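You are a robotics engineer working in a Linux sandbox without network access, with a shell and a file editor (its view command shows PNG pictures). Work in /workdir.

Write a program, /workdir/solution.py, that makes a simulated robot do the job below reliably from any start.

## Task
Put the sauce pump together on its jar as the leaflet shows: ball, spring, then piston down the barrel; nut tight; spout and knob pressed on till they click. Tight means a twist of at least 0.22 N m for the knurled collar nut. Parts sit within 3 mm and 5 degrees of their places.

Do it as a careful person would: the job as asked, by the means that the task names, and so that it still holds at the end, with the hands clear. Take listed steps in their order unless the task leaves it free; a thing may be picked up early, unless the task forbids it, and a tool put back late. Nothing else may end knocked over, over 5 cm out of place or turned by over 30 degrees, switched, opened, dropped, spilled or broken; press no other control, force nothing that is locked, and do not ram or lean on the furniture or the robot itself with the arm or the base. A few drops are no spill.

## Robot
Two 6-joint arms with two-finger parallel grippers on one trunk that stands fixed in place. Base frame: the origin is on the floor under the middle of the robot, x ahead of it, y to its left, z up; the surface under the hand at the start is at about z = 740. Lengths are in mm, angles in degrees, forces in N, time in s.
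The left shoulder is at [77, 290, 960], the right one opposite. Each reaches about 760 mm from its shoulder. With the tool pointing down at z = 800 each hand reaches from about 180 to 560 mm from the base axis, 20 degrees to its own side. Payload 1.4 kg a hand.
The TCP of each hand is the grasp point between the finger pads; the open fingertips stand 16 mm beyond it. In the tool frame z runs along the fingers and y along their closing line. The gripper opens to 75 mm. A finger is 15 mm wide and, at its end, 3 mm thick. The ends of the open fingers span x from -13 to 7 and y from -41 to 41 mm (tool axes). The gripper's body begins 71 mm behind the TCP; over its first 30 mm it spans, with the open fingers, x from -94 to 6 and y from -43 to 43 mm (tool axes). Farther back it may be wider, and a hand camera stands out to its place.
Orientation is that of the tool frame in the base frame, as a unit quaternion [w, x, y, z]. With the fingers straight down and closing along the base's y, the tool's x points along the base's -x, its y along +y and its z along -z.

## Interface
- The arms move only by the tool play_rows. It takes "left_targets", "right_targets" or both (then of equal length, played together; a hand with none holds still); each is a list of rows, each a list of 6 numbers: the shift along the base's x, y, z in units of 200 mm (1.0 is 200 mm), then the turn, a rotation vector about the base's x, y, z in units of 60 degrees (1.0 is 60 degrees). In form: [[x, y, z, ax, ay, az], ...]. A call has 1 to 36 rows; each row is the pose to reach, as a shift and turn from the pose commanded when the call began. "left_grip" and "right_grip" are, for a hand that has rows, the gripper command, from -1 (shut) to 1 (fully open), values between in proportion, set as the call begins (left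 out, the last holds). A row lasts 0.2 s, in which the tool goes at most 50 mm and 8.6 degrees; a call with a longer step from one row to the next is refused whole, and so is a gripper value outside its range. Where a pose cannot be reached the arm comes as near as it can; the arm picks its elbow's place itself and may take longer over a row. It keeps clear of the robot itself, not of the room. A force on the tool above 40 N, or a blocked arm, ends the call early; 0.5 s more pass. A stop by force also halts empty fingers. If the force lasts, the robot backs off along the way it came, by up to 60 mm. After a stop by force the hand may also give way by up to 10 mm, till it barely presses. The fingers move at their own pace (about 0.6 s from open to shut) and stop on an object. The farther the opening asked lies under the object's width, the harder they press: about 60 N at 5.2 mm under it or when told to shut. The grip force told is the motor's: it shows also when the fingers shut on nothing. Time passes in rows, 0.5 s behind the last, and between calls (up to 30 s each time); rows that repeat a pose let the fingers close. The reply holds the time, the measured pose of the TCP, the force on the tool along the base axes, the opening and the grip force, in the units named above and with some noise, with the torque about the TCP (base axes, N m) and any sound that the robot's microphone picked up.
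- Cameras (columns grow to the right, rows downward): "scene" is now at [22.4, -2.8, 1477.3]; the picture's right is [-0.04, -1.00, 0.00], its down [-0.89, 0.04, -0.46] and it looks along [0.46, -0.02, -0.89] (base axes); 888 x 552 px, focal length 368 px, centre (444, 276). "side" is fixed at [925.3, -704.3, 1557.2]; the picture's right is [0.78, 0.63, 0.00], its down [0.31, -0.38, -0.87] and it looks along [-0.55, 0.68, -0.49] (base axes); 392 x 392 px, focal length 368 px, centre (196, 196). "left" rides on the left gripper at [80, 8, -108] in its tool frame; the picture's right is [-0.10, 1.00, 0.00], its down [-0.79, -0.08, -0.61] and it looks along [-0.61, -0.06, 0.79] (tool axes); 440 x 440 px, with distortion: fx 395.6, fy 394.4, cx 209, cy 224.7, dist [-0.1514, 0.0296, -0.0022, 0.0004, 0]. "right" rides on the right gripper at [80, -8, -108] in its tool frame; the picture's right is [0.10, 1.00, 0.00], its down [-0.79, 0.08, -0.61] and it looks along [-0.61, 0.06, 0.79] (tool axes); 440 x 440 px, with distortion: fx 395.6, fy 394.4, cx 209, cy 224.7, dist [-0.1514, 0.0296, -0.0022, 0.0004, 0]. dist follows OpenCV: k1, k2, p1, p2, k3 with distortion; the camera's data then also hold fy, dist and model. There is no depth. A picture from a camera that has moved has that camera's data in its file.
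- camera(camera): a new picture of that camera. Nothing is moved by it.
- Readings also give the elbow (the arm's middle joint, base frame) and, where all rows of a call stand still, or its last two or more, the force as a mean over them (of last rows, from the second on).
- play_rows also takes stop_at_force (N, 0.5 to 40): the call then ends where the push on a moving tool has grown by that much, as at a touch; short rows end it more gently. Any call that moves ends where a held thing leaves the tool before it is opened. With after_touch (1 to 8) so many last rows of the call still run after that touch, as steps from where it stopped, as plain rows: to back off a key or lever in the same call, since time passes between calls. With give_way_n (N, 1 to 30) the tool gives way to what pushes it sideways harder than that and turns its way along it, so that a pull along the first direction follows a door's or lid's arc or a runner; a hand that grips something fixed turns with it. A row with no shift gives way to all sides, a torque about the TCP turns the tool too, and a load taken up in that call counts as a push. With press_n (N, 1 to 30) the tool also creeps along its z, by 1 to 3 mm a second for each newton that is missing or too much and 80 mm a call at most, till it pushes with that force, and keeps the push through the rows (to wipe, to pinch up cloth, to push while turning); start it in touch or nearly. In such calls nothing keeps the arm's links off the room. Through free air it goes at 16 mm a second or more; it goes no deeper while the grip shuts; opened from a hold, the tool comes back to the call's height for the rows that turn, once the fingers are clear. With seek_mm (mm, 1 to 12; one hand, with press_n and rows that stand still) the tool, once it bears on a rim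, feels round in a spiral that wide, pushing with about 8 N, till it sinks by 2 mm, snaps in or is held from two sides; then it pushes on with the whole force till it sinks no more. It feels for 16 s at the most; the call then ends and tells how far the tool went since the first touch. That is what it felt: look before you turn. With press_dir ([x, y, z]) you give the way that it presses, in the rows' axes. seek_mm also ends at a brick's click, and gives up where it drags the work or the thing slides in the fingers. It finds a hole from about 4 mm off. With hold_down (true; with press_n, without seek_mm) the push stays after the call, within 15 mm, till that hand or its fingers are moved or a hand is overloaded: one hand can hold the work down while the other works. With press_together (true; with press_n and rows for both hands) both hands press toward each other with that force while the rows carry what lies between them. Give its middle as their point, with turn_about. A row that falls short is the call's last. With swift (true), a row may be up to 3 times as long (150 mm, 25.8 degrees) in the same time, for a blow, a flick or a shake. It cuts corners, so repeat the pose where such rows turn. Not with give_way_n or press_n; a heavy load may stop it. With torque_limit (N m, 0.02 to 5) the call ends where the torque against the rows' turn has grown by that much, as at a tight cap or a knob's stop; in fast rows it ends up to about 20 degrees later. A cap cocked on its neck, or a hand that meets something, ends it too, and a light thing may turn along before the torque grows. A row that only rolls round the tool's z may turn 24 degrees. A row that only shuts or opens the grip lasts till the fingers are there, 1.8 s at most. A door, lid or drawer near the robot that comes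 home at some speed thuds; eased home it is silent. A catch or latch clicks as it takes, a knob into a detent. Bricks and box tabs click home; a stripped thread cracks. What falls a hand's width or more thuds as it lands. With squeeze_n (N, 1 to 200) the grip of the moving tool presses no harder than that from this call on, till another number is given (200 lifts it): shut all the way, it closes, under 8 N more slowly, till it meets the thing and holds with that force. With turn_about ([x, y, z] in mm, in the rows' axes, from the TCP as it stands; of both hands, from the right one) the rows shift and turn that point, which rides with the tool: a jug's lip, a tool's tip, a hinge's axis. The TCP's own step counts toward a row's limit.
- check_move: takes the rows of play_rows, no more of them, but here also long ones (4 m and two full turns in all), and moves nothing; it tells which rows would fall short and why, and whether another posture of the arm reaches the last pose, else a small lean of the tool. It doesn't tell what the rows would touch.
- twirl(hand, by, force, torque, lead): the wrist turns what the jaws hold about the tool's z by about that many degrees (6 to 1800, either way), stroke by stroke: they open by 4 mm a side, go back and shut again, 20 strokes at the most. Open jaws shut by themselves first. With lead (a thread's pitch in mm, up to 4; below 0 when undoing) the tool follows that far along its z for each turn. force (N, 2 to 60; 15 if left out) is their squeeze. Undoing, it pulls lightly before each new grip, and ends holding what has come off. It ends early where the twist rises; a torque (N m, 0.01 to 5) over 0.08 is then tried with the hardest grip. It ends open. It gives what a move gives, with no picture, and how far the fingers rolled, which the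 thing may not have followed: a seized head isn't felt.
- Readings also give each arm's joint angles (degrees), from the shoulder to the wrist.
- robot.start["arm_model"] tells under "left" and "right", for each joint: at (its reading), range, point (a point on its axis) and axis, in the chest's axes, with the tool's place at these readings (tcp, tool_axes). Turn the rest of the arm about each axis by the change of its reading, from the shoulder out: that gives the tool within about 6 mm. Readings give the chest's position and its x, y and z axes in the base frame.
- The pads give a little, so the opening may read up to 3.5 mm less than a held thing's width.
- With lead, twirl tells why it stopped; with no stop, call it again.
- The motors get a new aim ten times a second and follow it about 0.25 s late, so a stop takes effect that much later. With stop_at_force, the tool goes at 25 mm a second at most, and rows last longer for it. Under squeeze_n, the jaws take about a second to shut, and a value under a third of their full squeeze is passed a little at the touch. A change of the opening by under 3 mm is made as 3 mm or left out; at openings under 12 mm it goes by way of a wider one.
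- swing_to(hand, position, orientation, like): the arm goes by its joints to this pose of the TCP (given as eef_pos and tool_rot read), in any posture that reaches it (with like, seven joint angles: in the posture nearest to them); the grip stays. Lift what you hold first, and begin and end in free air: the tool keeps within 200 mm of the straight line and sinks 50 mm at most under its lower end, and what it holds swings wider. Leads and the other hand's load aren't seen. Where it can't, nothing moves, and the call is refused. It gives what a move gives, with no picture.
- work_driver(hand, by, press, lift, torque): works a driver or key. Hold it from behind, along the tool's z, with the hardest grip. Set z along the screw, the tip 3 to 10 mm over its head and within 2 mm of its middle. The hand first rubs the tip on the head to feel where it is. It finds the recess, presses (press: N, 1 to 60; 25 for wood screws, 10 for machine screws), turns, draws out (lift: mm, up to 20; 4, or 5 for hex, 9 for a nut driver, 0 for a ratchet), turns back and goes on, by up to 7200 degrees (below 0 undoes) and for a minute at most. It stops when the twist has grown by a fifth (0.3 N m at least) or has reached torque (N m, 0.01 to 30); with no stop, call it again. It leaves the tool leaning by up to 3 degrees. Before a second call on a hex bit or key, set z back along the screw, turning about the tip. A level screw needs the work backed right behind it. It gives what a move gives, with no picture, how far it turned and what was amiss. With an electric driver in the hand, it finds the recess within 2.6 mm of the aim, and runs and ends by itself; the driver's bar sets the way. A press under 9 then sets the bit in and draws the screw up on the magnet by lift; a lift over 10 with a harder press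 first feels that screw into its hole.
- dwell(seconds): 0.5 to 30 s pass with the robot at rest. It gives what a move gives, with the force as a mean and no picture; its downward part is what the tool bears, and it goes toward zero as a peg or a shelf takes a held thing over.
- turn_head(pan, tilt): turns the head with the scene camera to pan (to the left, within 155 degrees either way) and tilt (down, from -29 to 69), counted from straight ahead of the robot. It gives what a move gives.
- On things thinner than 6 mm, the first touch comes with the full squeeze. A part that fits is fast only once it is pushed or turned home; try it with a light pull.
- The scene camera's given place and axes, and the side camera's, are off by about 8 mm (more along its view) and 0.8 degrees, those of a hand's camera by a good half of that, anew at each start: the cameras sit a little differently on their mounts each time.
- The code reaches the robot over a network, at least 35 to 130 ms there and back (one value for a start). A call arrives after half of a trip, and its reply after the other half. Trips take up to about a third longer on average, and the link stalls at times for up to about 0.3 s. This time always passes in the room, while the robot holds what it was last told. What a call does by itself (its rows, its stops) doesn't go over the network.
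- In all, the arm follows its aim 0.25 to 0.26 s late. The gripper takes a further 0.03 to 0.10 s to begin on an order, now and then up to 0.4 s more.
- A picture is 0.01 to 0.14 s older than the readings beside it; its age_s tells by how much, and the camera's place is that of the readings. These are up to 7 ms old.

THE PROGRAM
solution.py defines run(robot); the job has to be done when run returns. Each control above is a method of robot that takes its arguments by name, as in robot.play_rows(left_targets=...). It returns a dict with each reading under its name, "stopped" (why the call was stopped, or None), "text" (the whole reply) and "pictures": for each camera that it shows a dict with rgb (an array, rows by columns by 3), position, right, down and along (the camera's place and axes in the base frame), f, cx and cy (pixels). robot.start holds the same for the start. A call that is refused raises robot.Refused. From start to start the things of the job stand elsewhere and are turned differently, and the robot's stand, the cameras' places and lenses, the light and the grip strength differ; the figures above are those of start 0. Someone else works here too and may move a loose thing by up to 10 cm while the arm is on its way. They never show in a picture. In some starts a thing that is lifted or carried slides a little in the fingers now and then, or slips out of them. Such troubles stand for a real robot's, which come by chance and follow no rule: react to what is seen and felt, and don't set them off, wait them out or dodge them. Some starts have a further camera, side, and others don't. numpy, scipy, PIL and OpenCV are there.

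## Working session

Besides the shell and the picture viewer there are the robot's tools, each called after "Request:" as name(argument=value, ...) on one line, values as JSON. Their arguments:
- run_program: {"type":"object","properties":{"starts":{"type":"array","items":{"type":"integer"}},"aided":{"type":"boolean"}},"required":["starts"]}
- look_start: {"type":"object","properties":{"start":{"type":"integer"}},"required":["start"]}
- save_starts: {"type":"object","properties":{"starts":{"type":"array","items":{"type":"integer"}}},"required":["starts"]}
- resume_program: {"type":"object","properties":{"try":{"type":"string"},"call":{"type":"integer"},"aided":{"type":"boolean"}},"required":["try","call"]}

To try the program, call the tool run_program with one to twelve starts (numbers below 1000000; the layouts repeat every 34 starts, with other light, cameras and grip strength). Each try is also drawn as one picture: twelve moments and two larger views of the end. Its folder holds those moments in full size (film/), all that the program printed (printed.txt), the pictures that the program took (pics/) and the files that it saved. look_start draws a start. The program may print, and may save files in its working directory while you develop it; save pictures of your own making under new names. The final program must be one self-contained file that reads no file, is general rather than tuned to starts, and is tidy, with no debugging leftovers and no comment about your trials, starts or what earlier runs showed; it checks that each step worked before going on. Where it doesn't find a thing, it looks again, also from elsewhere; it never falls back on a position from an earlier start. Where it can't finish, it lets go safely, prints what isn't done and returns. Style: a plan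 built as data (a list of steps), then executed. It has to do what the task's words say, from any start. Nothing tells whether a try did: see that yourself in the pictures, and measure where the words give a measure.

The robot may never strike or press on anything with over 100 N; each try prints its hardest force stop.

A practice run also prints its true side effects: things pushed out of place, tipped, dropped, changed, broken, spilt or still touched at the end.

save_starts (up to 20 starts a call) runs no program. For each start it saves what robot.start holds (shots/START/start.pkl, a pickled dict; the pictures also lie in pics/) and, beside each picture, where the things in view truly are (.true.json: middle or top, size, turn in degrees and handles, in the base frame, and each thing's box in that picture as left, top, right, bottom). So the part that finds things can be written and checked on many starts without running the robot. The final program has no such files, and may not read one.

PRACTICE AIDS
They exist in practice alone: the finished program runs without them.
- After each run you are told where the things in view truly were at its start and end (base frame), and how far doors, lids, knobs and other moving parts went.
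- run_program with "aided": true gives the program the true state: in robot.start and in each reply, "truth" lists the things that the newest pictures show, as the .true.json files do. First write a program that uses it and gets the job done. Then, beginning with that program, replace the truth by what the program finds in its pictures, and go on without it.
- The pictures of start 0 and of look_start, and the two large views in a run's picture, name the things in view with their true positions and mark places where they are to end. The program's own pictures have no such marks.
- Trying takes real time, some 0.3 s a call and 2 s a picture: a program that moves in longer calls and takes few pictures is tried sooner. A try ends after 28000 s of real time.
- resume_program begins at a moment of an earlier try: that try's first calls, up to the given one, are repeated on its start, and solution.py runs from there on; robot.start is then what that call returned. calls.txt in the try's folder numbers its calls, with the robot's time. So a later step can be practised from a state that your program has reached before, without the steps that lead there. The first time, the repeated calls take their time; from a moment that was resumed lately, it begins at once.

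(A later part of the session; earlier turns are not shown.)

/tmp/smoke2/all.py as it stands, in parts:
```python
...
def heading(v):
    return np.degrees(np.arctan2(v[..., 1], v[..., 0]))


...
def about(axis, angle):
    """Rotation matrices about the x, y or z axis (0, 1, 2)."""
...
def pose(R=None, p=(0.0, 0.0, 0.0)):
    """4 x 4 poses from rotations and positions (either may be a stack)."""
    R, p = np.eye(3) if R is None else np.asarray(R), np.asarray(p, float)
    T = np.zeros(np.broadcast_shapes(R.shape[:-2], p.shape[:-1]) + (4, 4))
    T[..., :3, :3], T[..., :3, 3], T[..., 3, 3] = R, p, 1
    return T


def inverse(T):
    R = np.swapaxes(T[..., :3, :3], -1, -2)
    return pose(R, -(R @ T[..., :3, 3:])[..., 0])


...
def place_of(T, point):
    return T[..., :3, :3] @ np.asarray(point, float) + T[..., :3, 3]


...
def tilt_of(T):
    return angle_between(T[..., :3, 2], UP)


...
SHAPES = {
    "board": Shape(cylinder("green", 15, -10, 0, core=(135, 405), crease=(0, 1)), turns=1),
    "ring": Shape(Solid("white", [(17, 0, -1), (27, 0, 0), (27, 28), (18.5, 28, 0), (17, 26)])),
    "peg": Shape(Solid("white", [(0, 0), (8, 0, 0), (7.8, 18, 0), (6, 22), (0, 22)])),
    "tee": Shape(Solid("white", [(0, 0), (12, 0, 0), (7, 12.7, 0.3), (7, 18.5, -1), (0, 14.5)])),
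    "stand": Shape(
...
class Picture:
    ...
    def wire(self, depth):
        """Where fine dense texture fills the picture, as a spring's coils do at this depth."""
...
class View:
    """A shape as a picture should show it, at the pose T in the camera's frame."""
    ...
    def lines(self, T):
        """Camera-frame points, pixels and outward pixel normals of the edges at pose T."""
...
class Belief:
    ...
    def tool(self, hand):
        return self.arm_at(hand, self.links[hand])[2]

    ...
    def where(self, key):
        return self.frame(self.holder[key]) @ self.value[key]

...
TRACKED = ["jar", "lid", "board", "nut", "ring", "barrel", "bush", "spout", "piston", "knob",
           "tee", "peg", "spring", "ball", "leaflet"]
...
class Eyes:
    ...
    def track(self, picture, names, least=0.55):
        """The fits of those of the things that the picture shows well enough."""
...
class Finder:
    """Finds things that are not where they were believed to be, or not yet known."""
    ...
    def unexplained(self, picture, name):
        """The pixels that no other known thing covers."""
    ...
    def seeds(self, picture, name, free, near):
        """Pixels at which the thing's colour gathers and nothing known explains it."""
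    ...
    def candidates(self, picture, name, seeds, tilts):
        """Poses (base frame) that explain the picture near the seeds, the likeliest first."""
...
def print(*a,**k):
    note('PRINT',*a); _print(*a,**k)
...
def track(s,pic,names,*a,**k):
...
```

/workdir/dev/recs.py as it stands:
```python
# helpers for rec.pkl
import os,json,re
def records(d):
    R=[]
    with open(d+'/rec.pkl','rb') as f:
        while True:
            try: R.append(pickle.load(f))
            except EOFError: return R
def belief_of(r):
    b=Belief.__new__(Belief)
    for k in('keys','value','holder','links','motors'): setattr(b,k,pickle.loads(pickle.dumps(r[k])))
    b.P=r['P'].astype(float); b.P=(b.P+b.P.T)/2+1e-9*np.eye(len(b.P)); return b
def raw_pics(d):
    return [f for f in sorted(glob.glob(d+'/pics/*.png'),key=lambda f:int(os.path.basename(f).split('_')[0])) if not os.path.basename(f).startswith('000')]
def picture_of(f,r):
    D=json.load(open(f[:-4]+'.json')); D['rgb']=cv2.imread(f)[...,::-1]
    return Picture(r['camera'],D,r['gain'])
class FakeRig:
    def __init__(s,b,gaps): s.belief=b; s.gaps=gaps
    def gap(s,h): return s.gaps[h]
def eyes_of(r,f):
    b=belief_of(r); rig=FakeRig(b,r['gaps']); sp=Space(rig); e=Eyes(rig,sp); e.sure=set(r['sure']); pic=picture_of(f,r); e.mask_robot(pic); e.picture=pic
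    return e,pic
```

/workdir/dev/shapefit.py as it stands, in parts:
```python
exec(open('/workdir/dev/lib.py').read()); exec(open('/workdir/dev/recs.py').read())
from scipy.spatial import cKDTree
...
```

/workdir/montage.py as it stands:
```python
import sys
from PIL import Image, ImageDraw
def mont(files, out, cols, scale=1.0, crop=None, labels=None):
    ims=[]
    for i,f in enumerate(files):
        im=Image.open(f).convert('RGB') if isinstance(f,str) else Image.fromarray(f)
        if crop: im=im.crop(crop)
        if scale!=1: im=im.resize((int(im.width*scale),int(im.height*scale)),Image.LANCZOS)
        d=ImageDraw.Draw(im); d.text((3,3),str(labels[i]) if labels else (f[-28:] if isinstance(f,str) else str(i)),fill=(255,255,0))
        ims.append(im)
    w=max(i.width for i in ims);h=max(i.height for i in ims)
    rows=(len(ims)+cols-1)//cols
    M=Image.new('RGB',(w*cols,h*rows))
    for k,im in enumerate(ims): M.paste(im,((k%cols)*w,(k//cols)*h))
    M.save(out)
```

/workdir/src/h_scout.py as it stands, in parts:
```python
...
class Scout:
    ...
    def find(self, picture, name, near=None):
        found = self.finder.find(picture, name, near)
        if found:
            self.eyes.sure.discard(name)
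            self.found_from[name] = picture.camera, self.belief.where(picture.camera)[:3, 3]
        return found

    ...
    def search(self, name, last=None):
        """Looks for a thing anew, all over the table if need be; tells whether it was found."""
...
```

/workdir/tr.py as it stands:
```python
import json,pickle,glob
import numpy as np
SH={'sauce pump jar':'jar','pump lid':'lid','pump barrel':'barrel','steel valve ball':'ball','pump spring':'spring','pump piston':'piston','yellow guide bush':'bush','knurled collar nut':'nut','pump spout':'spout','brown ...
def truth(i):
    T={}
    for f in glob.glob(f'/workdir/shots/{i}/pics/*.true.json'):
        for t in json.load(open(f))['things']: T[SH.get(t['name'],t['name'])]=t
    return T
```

```bash
cd /workdir && awk '/STEP 2/,0' runs/030_start158/log.txt | cut -c1-200 | sed -n 35,62p; python3 - <<'EOF'
exec(open('/workdir/montage.py').read().split("if __name__")[0])
import glob
fs=[glob.glob('/workdir/runs/030_start158/o%03d_*.jpg'%i)[0] for i in (34,35,36,37,38,39)]
mont(fs,'/workdir/v/a.png',3,0.55)
fs=[glob.glob('/workdir/runs/030_start145/o%03d_*.jpg'%i)[0] for i in (12,13,15,16,21,22)]
mont(fs,'/workdir/v/b.png',3,0.55)
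EOF
```

```text
[151] pic 36 left jar 0.84/14 lid 0.86/2 board 0.89/1 nut 0.91/3 ring 0.91/0 spout 0.84/7 piston 0.89/1
[151] pic 36 left barrel 0.86/6
[151] in hand [-0.8  0.6  1.1  0.  -0.5  0.4] 39.8
[151] miss [-1.7 -2.7 18.  -0.8  1.   0.4]
[157] load right 0.82 0.82
[157] pic 37 right barrel 0.82/1
[158] pic 38 left jar 0.83/1 lid 0.86/0 board 0.87/0 nut 0.89/1 ring 0.90/0 spout 0.84/7 piston 0.89/1
[158] pic 38 left barrel 0.91/2
[158] in hand [-0.7  0.6  0.9  0.  -0.5  0.4] 39.8
[158] miss [ 0.8 -0.1 -1.2 -0.7  0.8  0.1]
[164] load right 0.81 0.81
[164] pic 39 right barrel 0.81/1
[165] pic 40 left jar 0.83/1 lid 0.87/0 board 0.87/0 nut 0.89/0 ring 0.90/0 spout 0.84/5 piston 0.89/0
[165] pic 40 left barrel 0.91/4
[165] in hand [-0.7  0.6  0.8  0.  -0.5  0.4] 39.8
[165] miss [ 0.5  1.2 -0.6 -0.8  0.8 -0. ]
[171] load right 0.82 0.82
[171] pic 41 right barrel 0.82/1
[172] pic 42 left jar 0.82/1 lid 0.87/0 board 0.87/0 nut 0.89/0 ring 0.90/0 spout 0.83/4 piston 0.89/0
[172] pic 42 left barrel 0.91/1
[172] in hand [-0.7  0.6  0.5  0.  -0.4  0.4] 39.8
[172] miss [ 1.1  0.3 -1.5 -0.7  0.9 -0.1]
[173] entry [-0.4 -0.1 95.2  0.5 -1.2 -0.1] [-1.  -1.7  0.9] drop 8.0
[174] down [ 12.2 -29.8  80.1  -4.5  11.3   0.6] [-3.6 -2.6  6.9]
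[175] wiggle [ 12.8 -30.3  79.4  -4.9  11.7   0.7] [-2.9 -2.1  8.6]
[176] REPLY play_rows stopped in row 10 (right hand): the arm was blocked; the commanded pose is now the measured one stopped in row 10 (right hand): the arm was blocked; the commanded pose is now the
[176] PRINT hang the barrel in the lid: the right arm was stopped: stopped in row 10 (right hand): the arm was blocked; the commanded pose is now the measured one
[181] pic 43 scene jar 0.92/4 lid 0.90/3 board 0.94/0 ring 0.88/1 bush 0.88/1 piston 0.84/3 knob 0.84/0 tee 0.82/0 peg 0.89/0 spring 0.90/1 ball 0.88/3 leaflet 0.93/1
```

View /workdir/v/a.png

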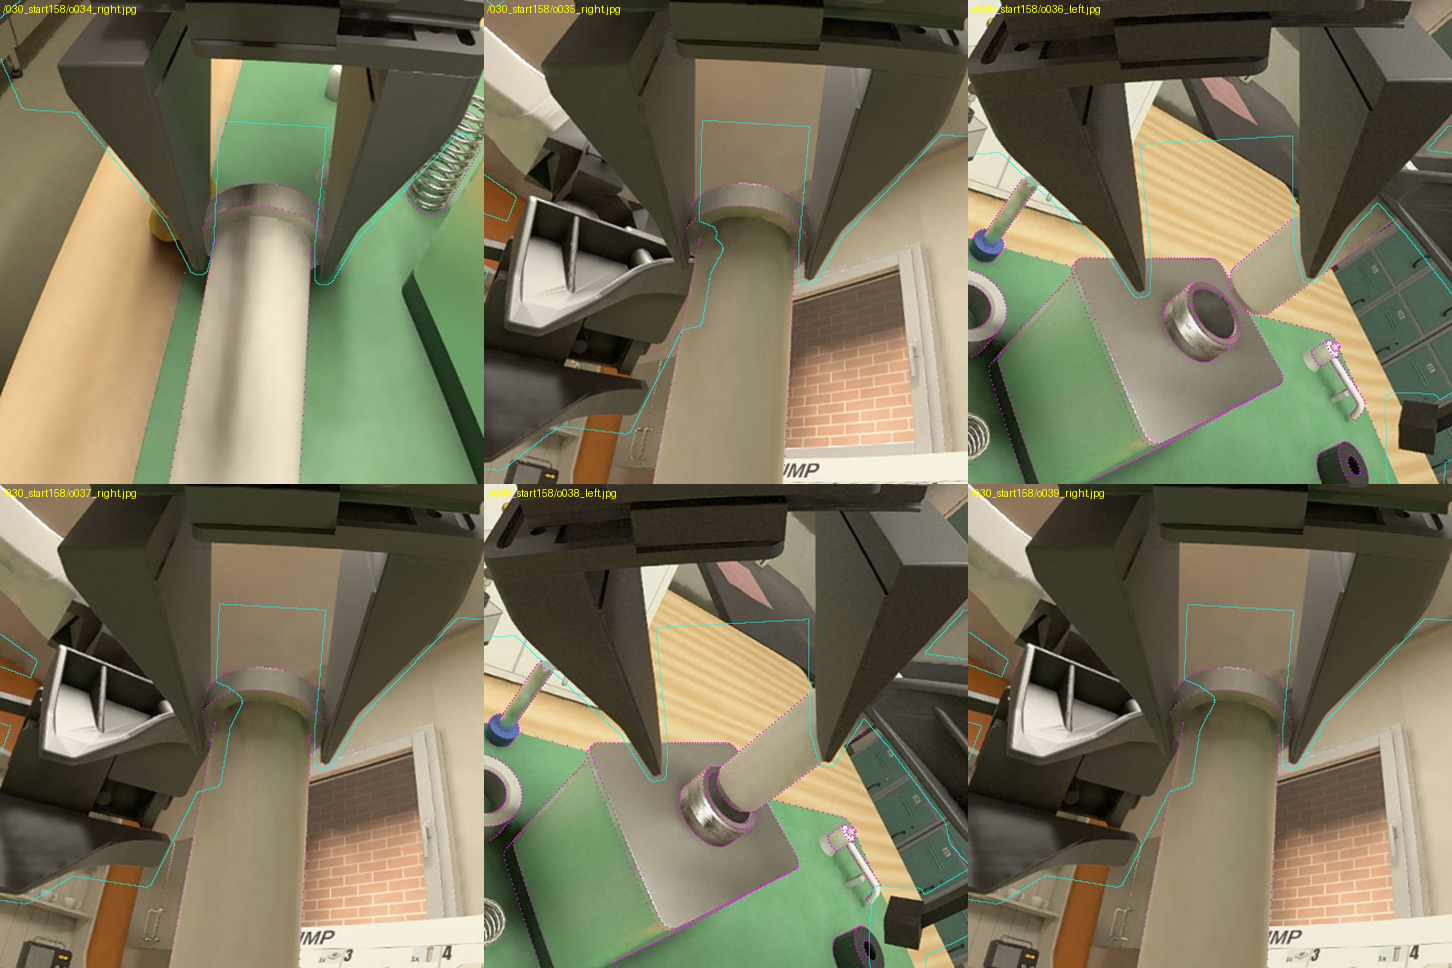

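```bash
cd /workdir && cat > dev/entries.py <<'EOF'
import sys,glob,re,numpy as np
rows={}
for no in sys.argv[1:]:
  for f in sorted(glob.glob(f'/workdir/runs/{no}_start*/log.txt')):
    part=lean=None
    for l in open(f):
        m=re.search(r'== (\w+) (left|right) \S+ lean (\S+) w \S+ to (\w+)',l)
        if m: part,lean=m[1],float(m[3])
        m=re.search(r'(entry|down|wiggle) \[(.*?)\]',l)
        if m and part:
            v=[float(x) for x in m[2].split()]
            if m[1]=='entry': rows.setdefault(part,[]).append('L%d:%.0f'%(lean,v[2]))
            else: rows[part][-1]+=('>' if m[1]=='down' else '~')+'%.0f'%v[2]+('!' if np.hypot(v[3],v[4])>2.5 else '')
for p,r in rows.items(): print(p,' '.join(r))
EOF
python3 dev/entries.py 025 026 030
```

```text
Traceback (most recent call last):
  File "/workdir/dev/entries.py", line 13, in <module>
    else: rows[part][-1]+=('>' if m[1]=='down' else '~')+'%.0f'%v[2]+('!' if np.hypot(v[3],v[4])>2.5 else '')
          ~~~~^^^^^^
KeyError: 'barrel'
```

View /workdir/v/b.png

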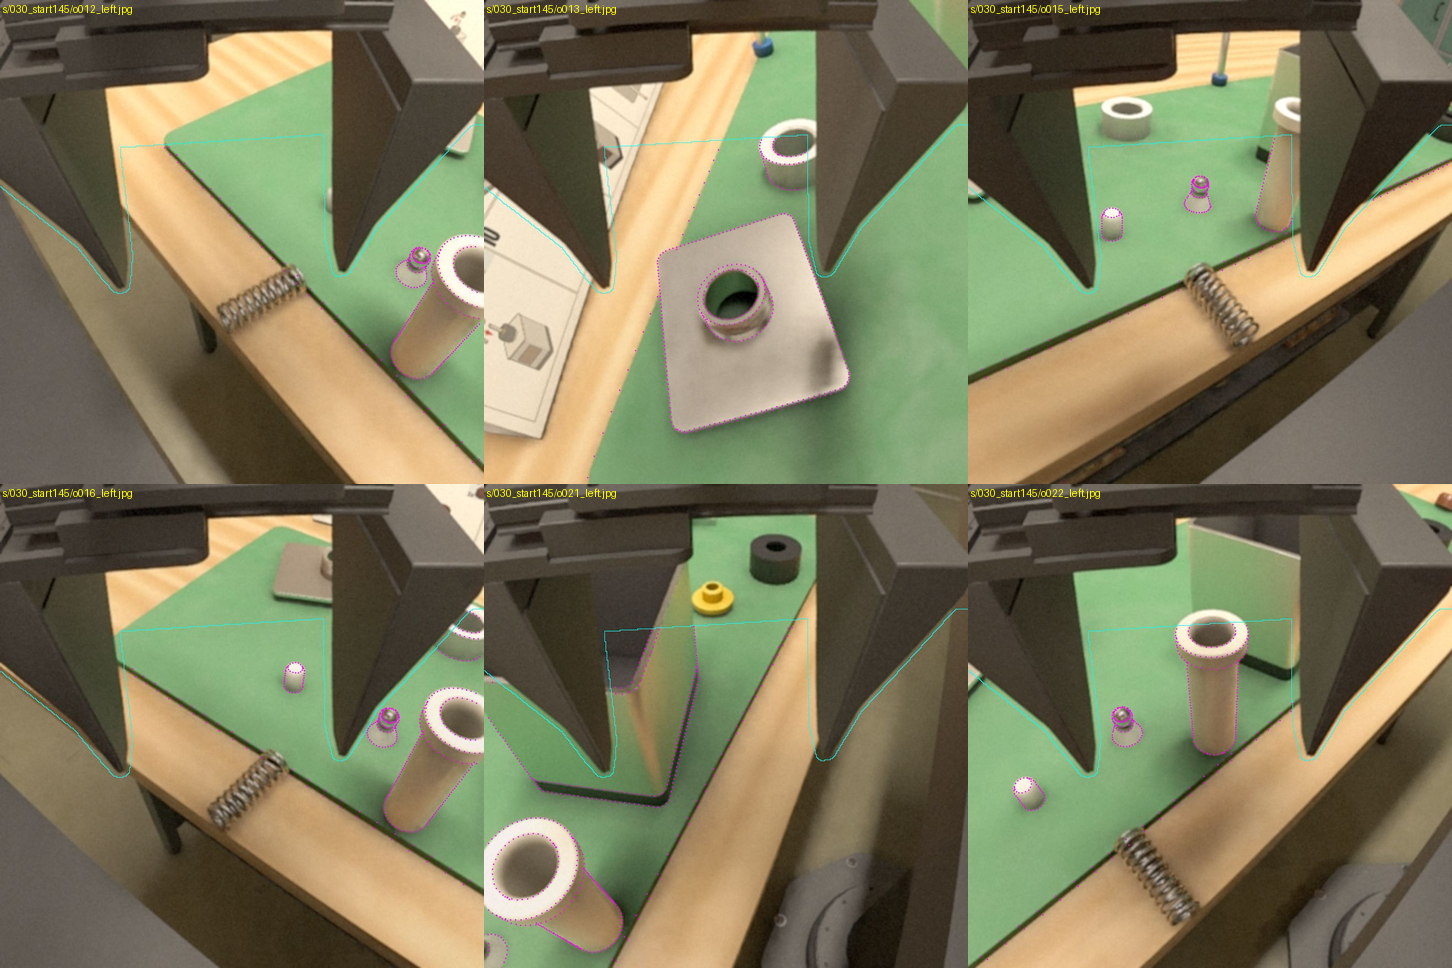

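```bash
cd /workdir && sed -i "s/            else: rows\[part\]\[-1\]+=/            elif part in rows and 'set down' not in l: rows[part][-1]+=/" dev/entries.py && python3 dev/entries.py 025 026 030; cat > /tmp/s.py <<'EOF'
exec(open('/workdir/dev/lib.py').read()); exec(open('/workdir/dev/recs.py').read())
def note(*a): print(*a)
d='/workdir/runs/030_start145'; R=records(d); F=raw_pics(d); ims=[]
for n in (12,15,16,22):
    e,pic=eyes_of(R[n-1],F[n-1]); e.track(pic,[x for x in TRACKED if x in e.sure]); fd=Finder(e)
    free=fd.unexplained(pic,'spring'); seeds=fd.seeds(pic,'spring',free,None); print(n,seeds)
    c=fd.candidates(pic,'spring',seeds,(90.,)); C=inverse(e.belief.where(pic.camera)); print([ (place_of(T,SHAPES['spring'].middle).round(),round(heading(T[:3,2]))) for T in c[:3]])
    T=pose(about(2,-5.)@about(1,90.),[242,306,751.5]); v=View(pic,SHAPES['spring'],C@T)
    fd.find(pic,'spring')
    im=pic.rgb.astype(np.uint8).copy()
    for s in seeds: cv2.circle(im,tuple(map(int,s)),4,(255,0,0),-1)
    for u in v.lines(v.T)[1]: cv2.circle(im,tuple(np.rint(u).astype(int).tolist()),0,(255,0,255),-1)
    ims.append(np.vstack([im,np.dstack([v.wire*255,pic.wire(v.depth)[0]*255,v.wire*255]).astype(np.uint8)]))
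cv2.imwrite('/workdir/v/a.png',np.hstack(ims)[...,::-1])
EOF
python3 /tmp/s.py
```

```text
lid L10:1>0 L0:1 L0:1>-0 L0:1 L0:1 L10:2>0 L20:2>0 L20:7~-0 L0:2>-0 L10:2>0 L20:1>-0 L20:2>0 L10:1 L20:7~1 L0:8~8~7 L0:1>-0 L28:1>0 L20:2>-0 L20:1>1
barrel L88:91>6 L10:91>0 L28:91>3 L10:89>-0 L28:93>3 L28:91>1 L35:95>2 L88:92>5 L88:92>6 L20:94>0 L28:92>1 L35:94>5 L28:92>3 L28:94>2 L20:92>-0 L35:93>3 L88:95>80!~79! L88:94 L28:93>4
ball L0:106 L0:101 L0:104 L0:102 L0:104 L20:106 L0:104 L20:106 L0:103 L0:104 L20:107>102 L28:105 L20:104 L20:107>105 L0:103 L20:108>107 L20:105
spring L10:76>39 L10:77>42 L10:76>40 L58:82>45 L10:78>42 L20:78>40 L46:86~86~85 L46:81>43 L28:79>41 L0:76>42 L88:78>46 L28:79>41 L28:80>40 L20:78>41 L28:77>41 L10:78>41 L28:82>42 L28:78>43
piston L28:14>-0 L10:12>-0 L76:13>-1 L10:13>-0~-1 L52:13>0 L88:12>-1 L76:12>-0 L35:14>-0 L10:13>-1 L88:14>0 L28:14>0 L76:13>-0 L20:16>-0 L20:14>0 L20:15>-0 L88:14>-0
bush L20:64>0 L10:62>0 L10:64>0 L10:62>0 L28:62>-0 L28:62>-0 L20:62>0 L28:63>-0 L28:65>-0 L28:62>0 L28:64>-0 L42:63>-0 L28:62>0 L30:62>1
nut L20:68>1 L20:69>0 L28:72>0 L20:68>0 L20:69>0 L28:71>0 L20:68>1 L35:70>-0 L20:66>0 L42:70>1 L28:70>0 L35:67>0 L28:69>1 L28:68>0
spout L20:7>0 L28:9>1 L28:9>1 L35:8>1 L20:7>1 L28:10>4 L28:8>2 L42:9>1 L28:8>3 L28:9>6~6~5~5 L28:6>2 L28:5>1 L20:6>2 L28:6>2 L28:6>2
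knob L20:0 L10:1 L28:0 L35:1 L20:1 L35:2>1 L20:1>-0 L42:2>1 L42:6~6>6~6~6~2 L42:7~7~7 L35:-0 L35:1>1 L28:-0 L42:0 L28:1 L35:0
12 [array([238, 146]), array([186, 176]), array([208, 154]), array([78, 94])]
[(array([277., 304., 751.]), -6), (array([275., 302., 751.]), -6), (array([276., 302., 751.]), -18)]
find spring 4 0.19: 0.40/0.71/1.00
15 [array([220, 172]), array([346,   0]), array([192, 136]), array([324,  26])]
[(array([277., 307., 751.]), 6), (array([276., 309., 751.]), -6), (array([262., 309., 751.]), -6)]
find spring 4 None
16 [array([200, 174]), array([236, 138]), array([294, 150]), array([76,  0])]
[(array([278., 306., 751.]), -6), (array([262., 309., 751.]), -6), (array([275., 306., 751.]), -18)]
find spring 4 0.16: 0.24/0.66/1.00
22 [array([250,  58]), array([282, 100]), array([278,  70]), array([  0, 130])]
[(array([278., 307., 751.]), -6), (array([275., 308., 751.]), -6), (array([268., 308., 751.]), -6)]
find spring 4 0.46: 0.52/0.95/1.00
```

View /workdir/v/a.png

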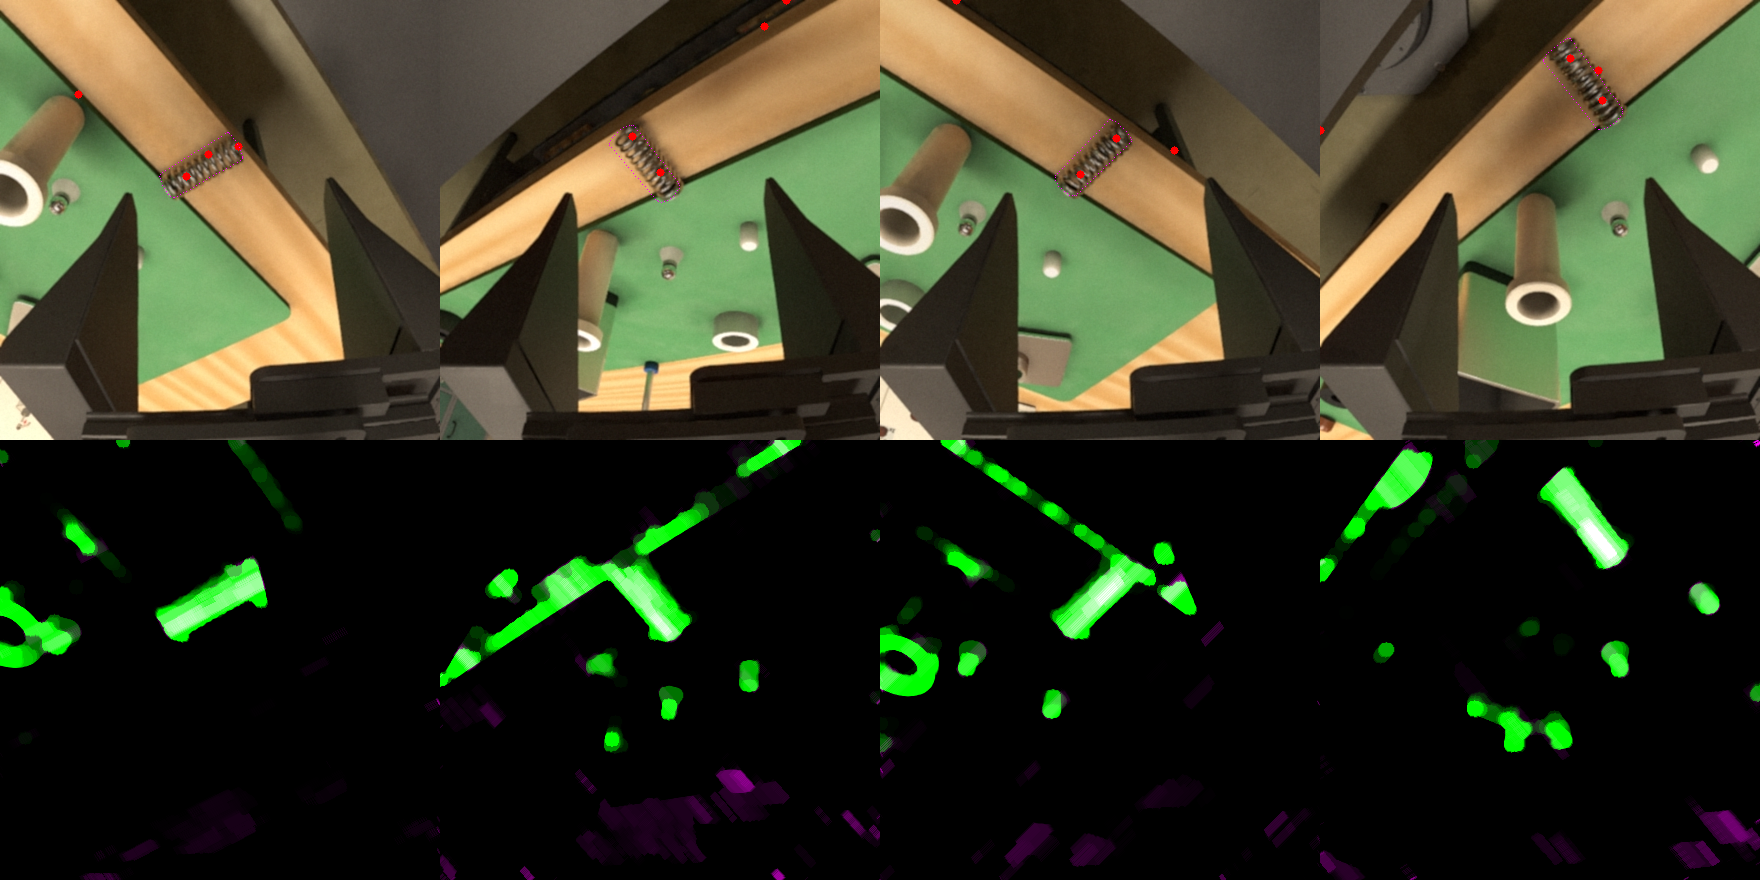

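```bash
cd /workdir && awk '/^\[181\]/,0' runs/030_start158/log.txt | cut -c1-170 | head -36; grep -B8 -A3 "does not reach" runs/030_start136/log.txt | cut -c1-170; grep -B6 -A12 "held thing left" runs/030_start141/log.txt | cut -c1-170 | head -24
```

```text
[181] pic 43 scene jar 0.92/4 lid 0.90/3 board 0.94/0 ring 0.88/1 bush 0.88/1 piston 0.84/3 knob 0.84/0 tee 0.82/0 peg 0.89/0 spring 0.90/1 ball 0.88/3 leaflet 0.93/1
[188] load right 0.54 0.91
[188] pic 44 right barrel 0.91/5
[189] pic 45 left jar 0.89/19 lid 0.88/16 board 0.85/1 nut 0.91/1 ring 0.90/2 spout 0.86/3 piston 0.88/1
[189] pic 45 left barrel 0.87/5
[189] in hand [ -4.6   1.3 -28.7   0.2  16.3   0.8] 39.8
[189] miss [-24.5 -20.9  15.2 -12.8  15.1  -0.2]
[195] load right 0.87 0.87
[195] pic 46 right barrel 0.87/0
[196] pic 47 left jar 0.90/13 lid 0.85/2 board 0.88/1 ring 0.90/0 spout 0.85/2 piston 0.87/1
[196] pic 47 left barrel 0.88/7
[196] in hand [ -3.8   1.3 -29.2   0.2  16.    0.8] 39.8
[196] miss [ 0.4  0.7 -3.3 -0.5  0.4  0.1]
[202] load right 0.88 0.87
[202] pic 48 right barrel 0.88/0
[203] pic 49 left jar 0.89/2 lid 0.86/1 board 0.88/0 ring 0.90/0 spout 0.85/2 piston 0.88/1
[203] pic 49 left barrel 0.90/2
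[203] in hand [ -3.6   1.3 -29.2   0.2  16.    0.8] 39.8
[203] miss [ 1.5 -0.2  0.9 -0.2  0.3  0.1]
[209] load right 0.87 0.87
[209] pic 50 right barrel 0.87/0
[210] pic 51 left jar 0.91/2 lid 0.86/0 board 0.88/1 ring 0.90/0 spout 0.85/2 piston 0.89/1
[210] pic 51 left barrel 0.88/2
[210] in hand [ -3.4   1.3 -29.3   0.2  15.9   0.8] 39.8
[210] miss [ 1.1 -0.4 -1.  -0.5  0.4 -0.1]
[211] entry [-0.7  0.5 93.9  0.5 -0.7  0.2] [-0.4 -0.9  1.5] drop 8.0
[211] PRINT hang the barrel in the lid: the right arm does not reach
[214] pic 52 scene jar 0.92/4 lid 0.92/0 board 0.94/0 ring 0.89/1 barrel 0.84/2 bush 0.88/1 piston 0.85/3 knob 0.84/0 tee 0.82/0 peg 0.89/0 spring 0.90/0 ball 0.88/2 leaf
[220] load right 0.9 0.9
[220] pic 53 right barrel 0.90/1
[220] in hand [ -3.9   1.2 -30.1   0.2  16.5   0.7] 39.8
[226] pic 54 right board 0.81/8
[226] load right 0.9 0.9
[226] pic 54 right barrel 0.90/0
[226] in hand [ -4.1   1.1 -30.1   0.2  16.6   0.7] 39.8
[227] set down [ -9.8  -0.4   0.6  -0.5   0.1 119.7] [ 1.7  1.6 -0.9]
[421] in hand [-0.7 -0.   0.3  0.3 -0.6  0. ] 24.8
[427] pic 109 right board 0.69/0 nut 0.88/3 bush 0.87/1 piston 0.82/2 leaflet 0.87/1
[427] load right 0.23 0.84
[427] pic 109 right spout 0.84/12
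[428] pic 110 left lid 0.84/10 board 0.86/0 nut 0.81/10 bush 0.81/1 piston 0.83/3
[428] pic 110 left spout 0.85/0
[428] in hand [ -4.9  -0.2   9.7   2.3 -24.6   4.3] 24.4
[428] miss [ 45.9  32.2  48.7  12.  -20.5  -4.7]
[428] PRINT press the spout on, over the label: the right arm does not reach
[430] pic 111 scene jar 0.90/5 lid 0.91/6 board 0.94/1 nut 0.82/0 ring 0.92/0 bush 0.59/1 spout 0.88/5 piston 0.85/1 tee 0.87/1 peg 0.88/0 leaflet 0.93/1
[436] load right 0.89 0.88
[436] pic 112 right spout 0.89/13
[130] pic 37 scene jar 0.90/1 lid 0.90/0 board 0.90/0 !barrel 0.10/2 !bush 0.55/3 tee 0.77/0 leaflet 0.93/1
[130] == barrel left 2.04 lean 28.0 w 42 to lid
[135] pic 38 left barrel 0.77/0 piston 0.67/1 spring 0.83/2
[137] pic 39 left barrel 0.80/1
[139] at grasp barrel [-0.3  0.6 -0.7  0.1  0.2  0. ]
[140] gap 40.2 41.0
[141] REPLY play_rows stopped in row 5 (left hand): the held thing left the tool; the commanded pose is now the measured one stopped in row 5 (left hand): the held thing 
[141] PRINT hang the barrel in the lid: the left arm was stopped: stopped in row 5 (left hand): the held thing left the tool; the commanded pose is now the measured one
[146] pic 40 scene jar 0.87/1 lid 0.90/0 board 0.92/0 ring 0.91/0 bush 0.57/2 piston 0.86/3 tee 0.81/0 peg 0.90/0 spring 0.69/1 ball 0.84/0 leaflet 0.93/1
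[151] pic 41 scene jar 0.88/1 lid 0.89/0 board 0.94/0 nut 0.82/0 ring 0.91/0 bush 0.55/1 spout 0.86/0 piston 0.86/3 knob 0.89/0 tee 0.83/0 peg 0.89/0 spring 0.65/0 ball 0
[152] pic 42 scene jar 0.87/1 lid 0.90/0 board 0.93/0 nut 0.82/0 ring 0.90/0 bush 0.55/0 spout 0.86/0 piston 0.86/2 knob 0.89/0 tee 0.83/0 peg 0.89/0 spring 0.66/0 ball 0
[152] find barrel 4 0.72: 0.84/0.83/1.00
[152] pic 42 scene barrel 0.84/1
[155] pic 43 left board 0.87/0 ring 0.88/1 piston 0.68/7 spring 0.73/1
[155] pic 43 left barrel 0.83/4
[155] sure barrel [479.  312.2 804.9] 0.02
[155] == barrel left 2.04 lean 28.0 w 42 to lid
[159] pic 44 left barrel 0.75/0 spring 0.75/3
[161] pic 45 left barrel 0.81/1
[164] at grasp barrel [-0.1 -0.5 -0.7 -0.3 -0.1 -0.2]
```

```bash
cd /workdir && awk '/^\[227\]/,0' runs/030_start158/log.txt | cut -c1-170 | head -12; awk '/STEP 9/,0' runs/030_start136/log.txt | cut -c1-170 | sed -n 1,16p;  awk '/^\[430\]/,0' runs/030_start136/log.txt | cut -c1-150 | grep -vE "pic [0-9]+ (left|right|scene) .* .* .* .* " | head -50; python3 - <<'EOF'
exec(open('/workdir/montage.py').read().split("if __name__")[0])
import glob
fs=[glob.glob('/workdir/runs/030_start158/o%03d_*.jpg'%i)[0] for i in (44,53,54)]+[glob.glob('/workdir/runs/030_start136/o%03d_*.jpg'%i)[0] for i in (108,109,110)]
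mont(fs,'/workdir/v/a.png',3,0.5)
EOF
```

```text
[227] set down [ -9.8  -0.4   0.6  -0.5   0.1 119.7] [ 1.7  1.6 -0.9]
[229] REPLY play_rows None heard: thud, thud
[236] pic 55 left board 0.92/1 ring 0.91/2 piston 0.80/0 peg 0.89/0
[236] pic 55 left !barrel 0.15/4
[236] find barrel 1 None
[239] pic 56 left board 0.88/1 peg 0.84/5
[239] pic 56 left !barrel 0.13/2
[239] find barrel 1 None
[242] pic 57 scene jar 0.90/6 lid 0.90/0 board 0.94/0 nut 0.92/0 ring 0.91/0 bush 0.89/1 spout 0.84/1 piston 0.84/1 knob 0.83/0 tee 0.78/3 peg 0.89/0 spring 0.90/1 ball 0
[242] find barrel 4 0.11: 0.48/0.36/1.00
[245] pic 58 left board 0.92/1
[245] find barrel 4 None
[406] #### STEP 9 press the spout on, over the label t 757.5 real 1054
[407] pic 105 scene jar 0.88/6 lid 0.90/7 board 0.94/1 ring 0.92/0 tee 0.88/1 peg 0.89/0 leaflet 0.94/0
[407] == spout right 0.96 lean 28.0 w 25.7 to piston
[414] pic 106 right board 0.84/0 spout 0.83/1
[416] pic 107 right board 0.81/0 spout 0.80/2
[418] at grasp spout [-0.7  0.1 -0.3 -0.2 -0.  -0.1]
[419] gap 24.8 60.0
[421] pic 108 right board 0.80/0
[421] load right 0.84 0.84
[421] pic 108 right spout 0.84/0
[421] in hand [-0.7 -0.   0.3  0.3 -0.6  0. ] 24.8
[427] pic 109 right board 0.69/0 nut 0.88/3 bush 0.87/1 piston 0.82/2 leaflet 0.87/1
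[427] load right 0.23 0.84
[427] pic 109 right spout 0.84/12
[428] pic 110 left lid 0.84/10 board 0.86/0 nut 0.81/10 bush 0.81/1 piston 0.83/3
[428] pic 110 left spout 0.85/0
[436] load right 0.89 0.88
[436] pic 112 right spout 0.89/13
[436] in hand [ -5.   -0.2   9.4   2.5 -24.8   6.4] 24.4
[439] load right 0.89 0.89
[439] pic 113 right spout 0.89/1
[439] in hand [ -5.1  -0.1   9.3   2.4 -25.1   6.5] 24.4
[440] set down [ 2.  -0.8  0.1 -0.   0.2  0. ] [-0.4  0.9  1.6]
[447] pic 114 right jar 0.90/8 board 0.88/1
[447] pic 114 right spout 0.86/1
[447] sure spout [ 371.7 -130.   768.7] 6.38
[448] == spout right 2.88 lean 28.0 w 25.7 to piston
[452] pic 116 right !spout 0.89/28 knob 0.85/5
[452] pic 116 right spout 0.89/11
[454] pic 117 right spout 0.87/3 knob 0.82/2
[456] at grasp spout [-0.3 -0.6  0.2 -0.   0.2 -0.2]
[457] gap 24.6 60.6
[459] pic 118 right knob 0.84/6
[459] load right 0.87 0.87
[459] pic 118 right spout 0.87/9
[459] in hand [-0.3  0.2 -0.7 -0.9 -1.7  0.8] 24.6
[465] load right 0.88 0.88
[465] pic 119 right spout 0.88/1
[466] pic 120 left spout 0.78/6
[466] in hand [-0.3  0.2 -0.3 -1.4 -1.7 -0.1] 24.4
[466] miss [ 0.9 -3.8 23.9 -0.6  0.2  0.4]
[471] load right 0.88 0.88
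[471] pic 121 right spout 0.88/1
[472] pic 122 left spout 0.79/5
[472] in hand [-0.5  0.3 -0.1 -1.5 -1.7 -0.4] 24.4
[472] miss [ 0.5  0.8  0.2 -0.2  0.3  0.5]
[478] load right 0.86 0.87
[478] pic 123 right spout 0.86/1
[479] pic 124 left spout 0.81/3
[479] in hand [-0.6  0.3 -0.1 -1.6 -1.7 -0.5] 24.4
[479] miss [ 0.4  1.5  1.5 -0.2  0.1  0.4]
[485] load right 0.86 0.86
[485] pic 125 right spout 0.86/1
[486] pic 126 left spout 0.81/3
[486] in hand [-0.6  0.3 -0.1 -1.5 -1.7 -0.5] 24.4
[486] miss [ 0.9 -0.7  1.8 -0.4  0.1 -0. ]
[492] load right 0.87 0.87
[492] pic 127 right spout 0.87/1
[493] pic 128 left spout 0.81/2
[493] in hand [-0.7  0.3  0.  -1.5 -1.8 -0.6] 24.4
[494] entry [ 0.5 -0.6  5.1 -0.8 -0.4  0.1] [ 0.5 -0.6 -0.3] drop 0.0
[495] down [-0.4 -1.1  1.3  0.4  0.2  0.1] [1.8 1.2 2.4]
[497] press 10 [ 0.2 -0.2  0.6 -0.2 -0.3  0.2] [6.4 4.1 6.5]
[498] press 14 [ 0.3  0.1  0.2 -0.1 -0.2 -0. ] [-1.  -1.1  2.9]
[499] press 18 [ 0.7  0.6 -0.1 -0.2 -0.3 -0. ] [-5.1 -2.8 -0.3]
[500] REPLY play_rows None heard: snap
```

View /workdir/v/a.png

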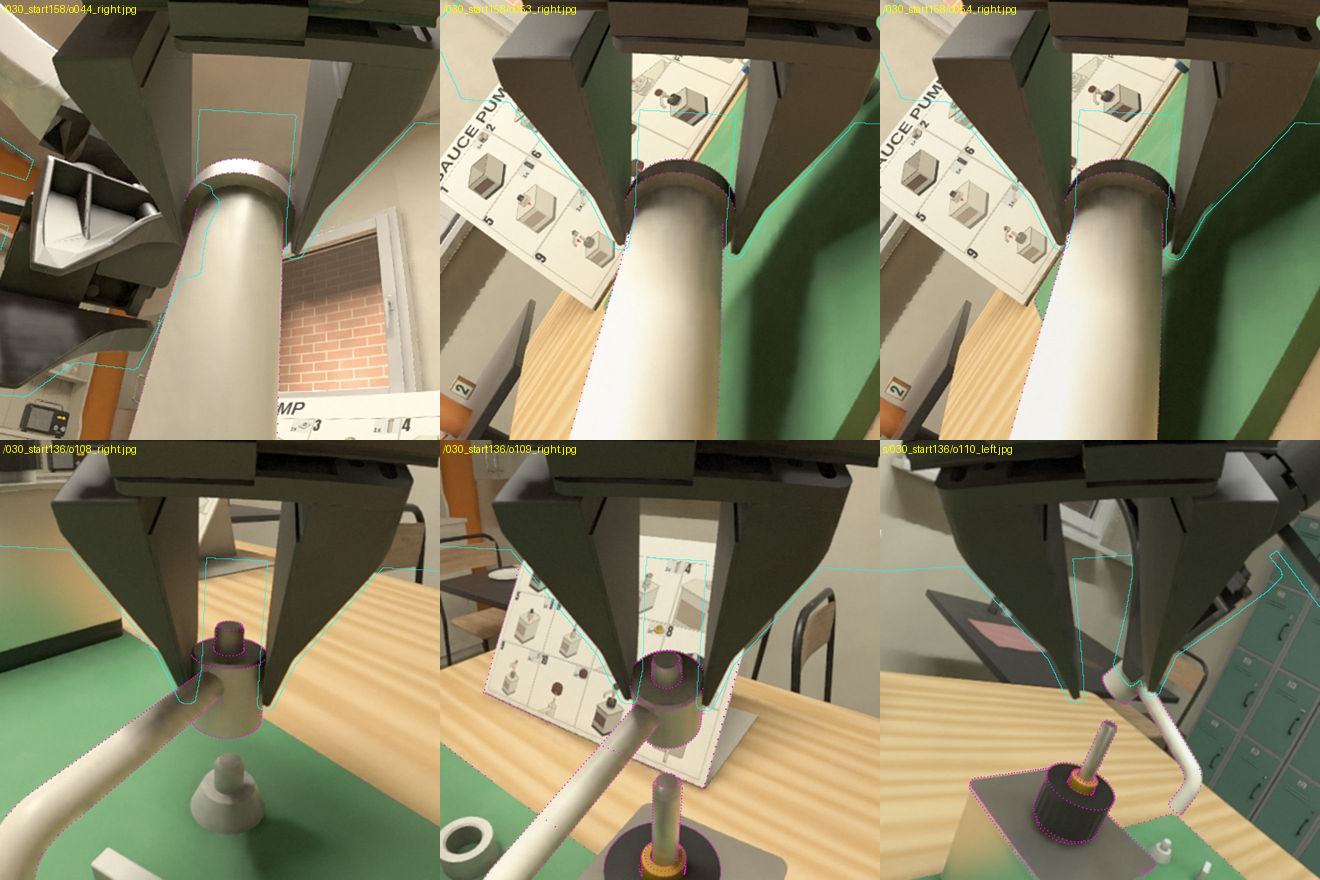

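```bash
cd /workdir && cat > /tmp/s.py <<'EOF'
exec(open('/workdir/dev/lib.py').read()); exec(open('/workdir/dev/recs.py').read())
d='/workdir/runs/030_start158'; R=records(d)
for n in (53,54,55):
    b=belief_of(R[n-1]); print(n,'barrel',b.where('barrel')[:3,3].round(1),round(tilt_of(b.where('barrel')),1),'tool',b.tool('right')[:3].round(2).tolist(),b.links['right'].round())
print(b.where('board')[:3].round(2), b.where('jar')[:3,3])
EOF
python3 /tmp/s.py; sed -n 222,231p runs/030_start158/calls.txt | cut -c1-260; ls runs/030_start158/film
```

```text
53 barrel [309.7 412.9 789.2] 86.1 tool [[-0.54, 0.35, 0.76, 375.24], [0.81, 0.45, 0.37, 340.65], [-0.21, 0.82, -0.53, 799.19]] [  67.   84.  -61.  -71.  -32. -101.]
54 barrel [307.6 415.7 779.2] 86.1 tool [[-0.54, 0.36, 0.77, 373.07], [0.82, 0.45, 0.36, 343.6], [-0.22, 0.82, -0.53, 789.22]] [  68.   89.  -69.  -67.  -33. -101.]
55 barrel [307.4 415.2 765.5] 87.0 tool [[-0.36, 0.93, 0.0, 162.41], [0.93, 0.36, -0.04, -578.81], [-0.04, -0.01, -1.0, 996.01]] [-68.  14.  -5.  -9.  -0.  -1.]
[[  1.     0.03  -0.   453.88]
 [ -0.03   1.     0.    -7.19]
 [  0.    -0.     1.   749.95]] [472.62  41.05 749.97]
222 488.1 s play_rows
223 491.0 s play_rows
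224 493.6 s play_rows
225 496.2 s play_rows
226 496.2 s camera
227 499.0 s play_rows
228 500.0 s play_rows
229 501.6 s play_rows
230 501.8 s check_move
231 506.4 s play_rows
00_0s.png
01_41s.png
02_88s.png
03_145s.png
04_221s.png
05_303s.png
06_417s.png
07_563s.png
08_745s.png
09_879s.png
10_941s.png
11_1067s.png
```

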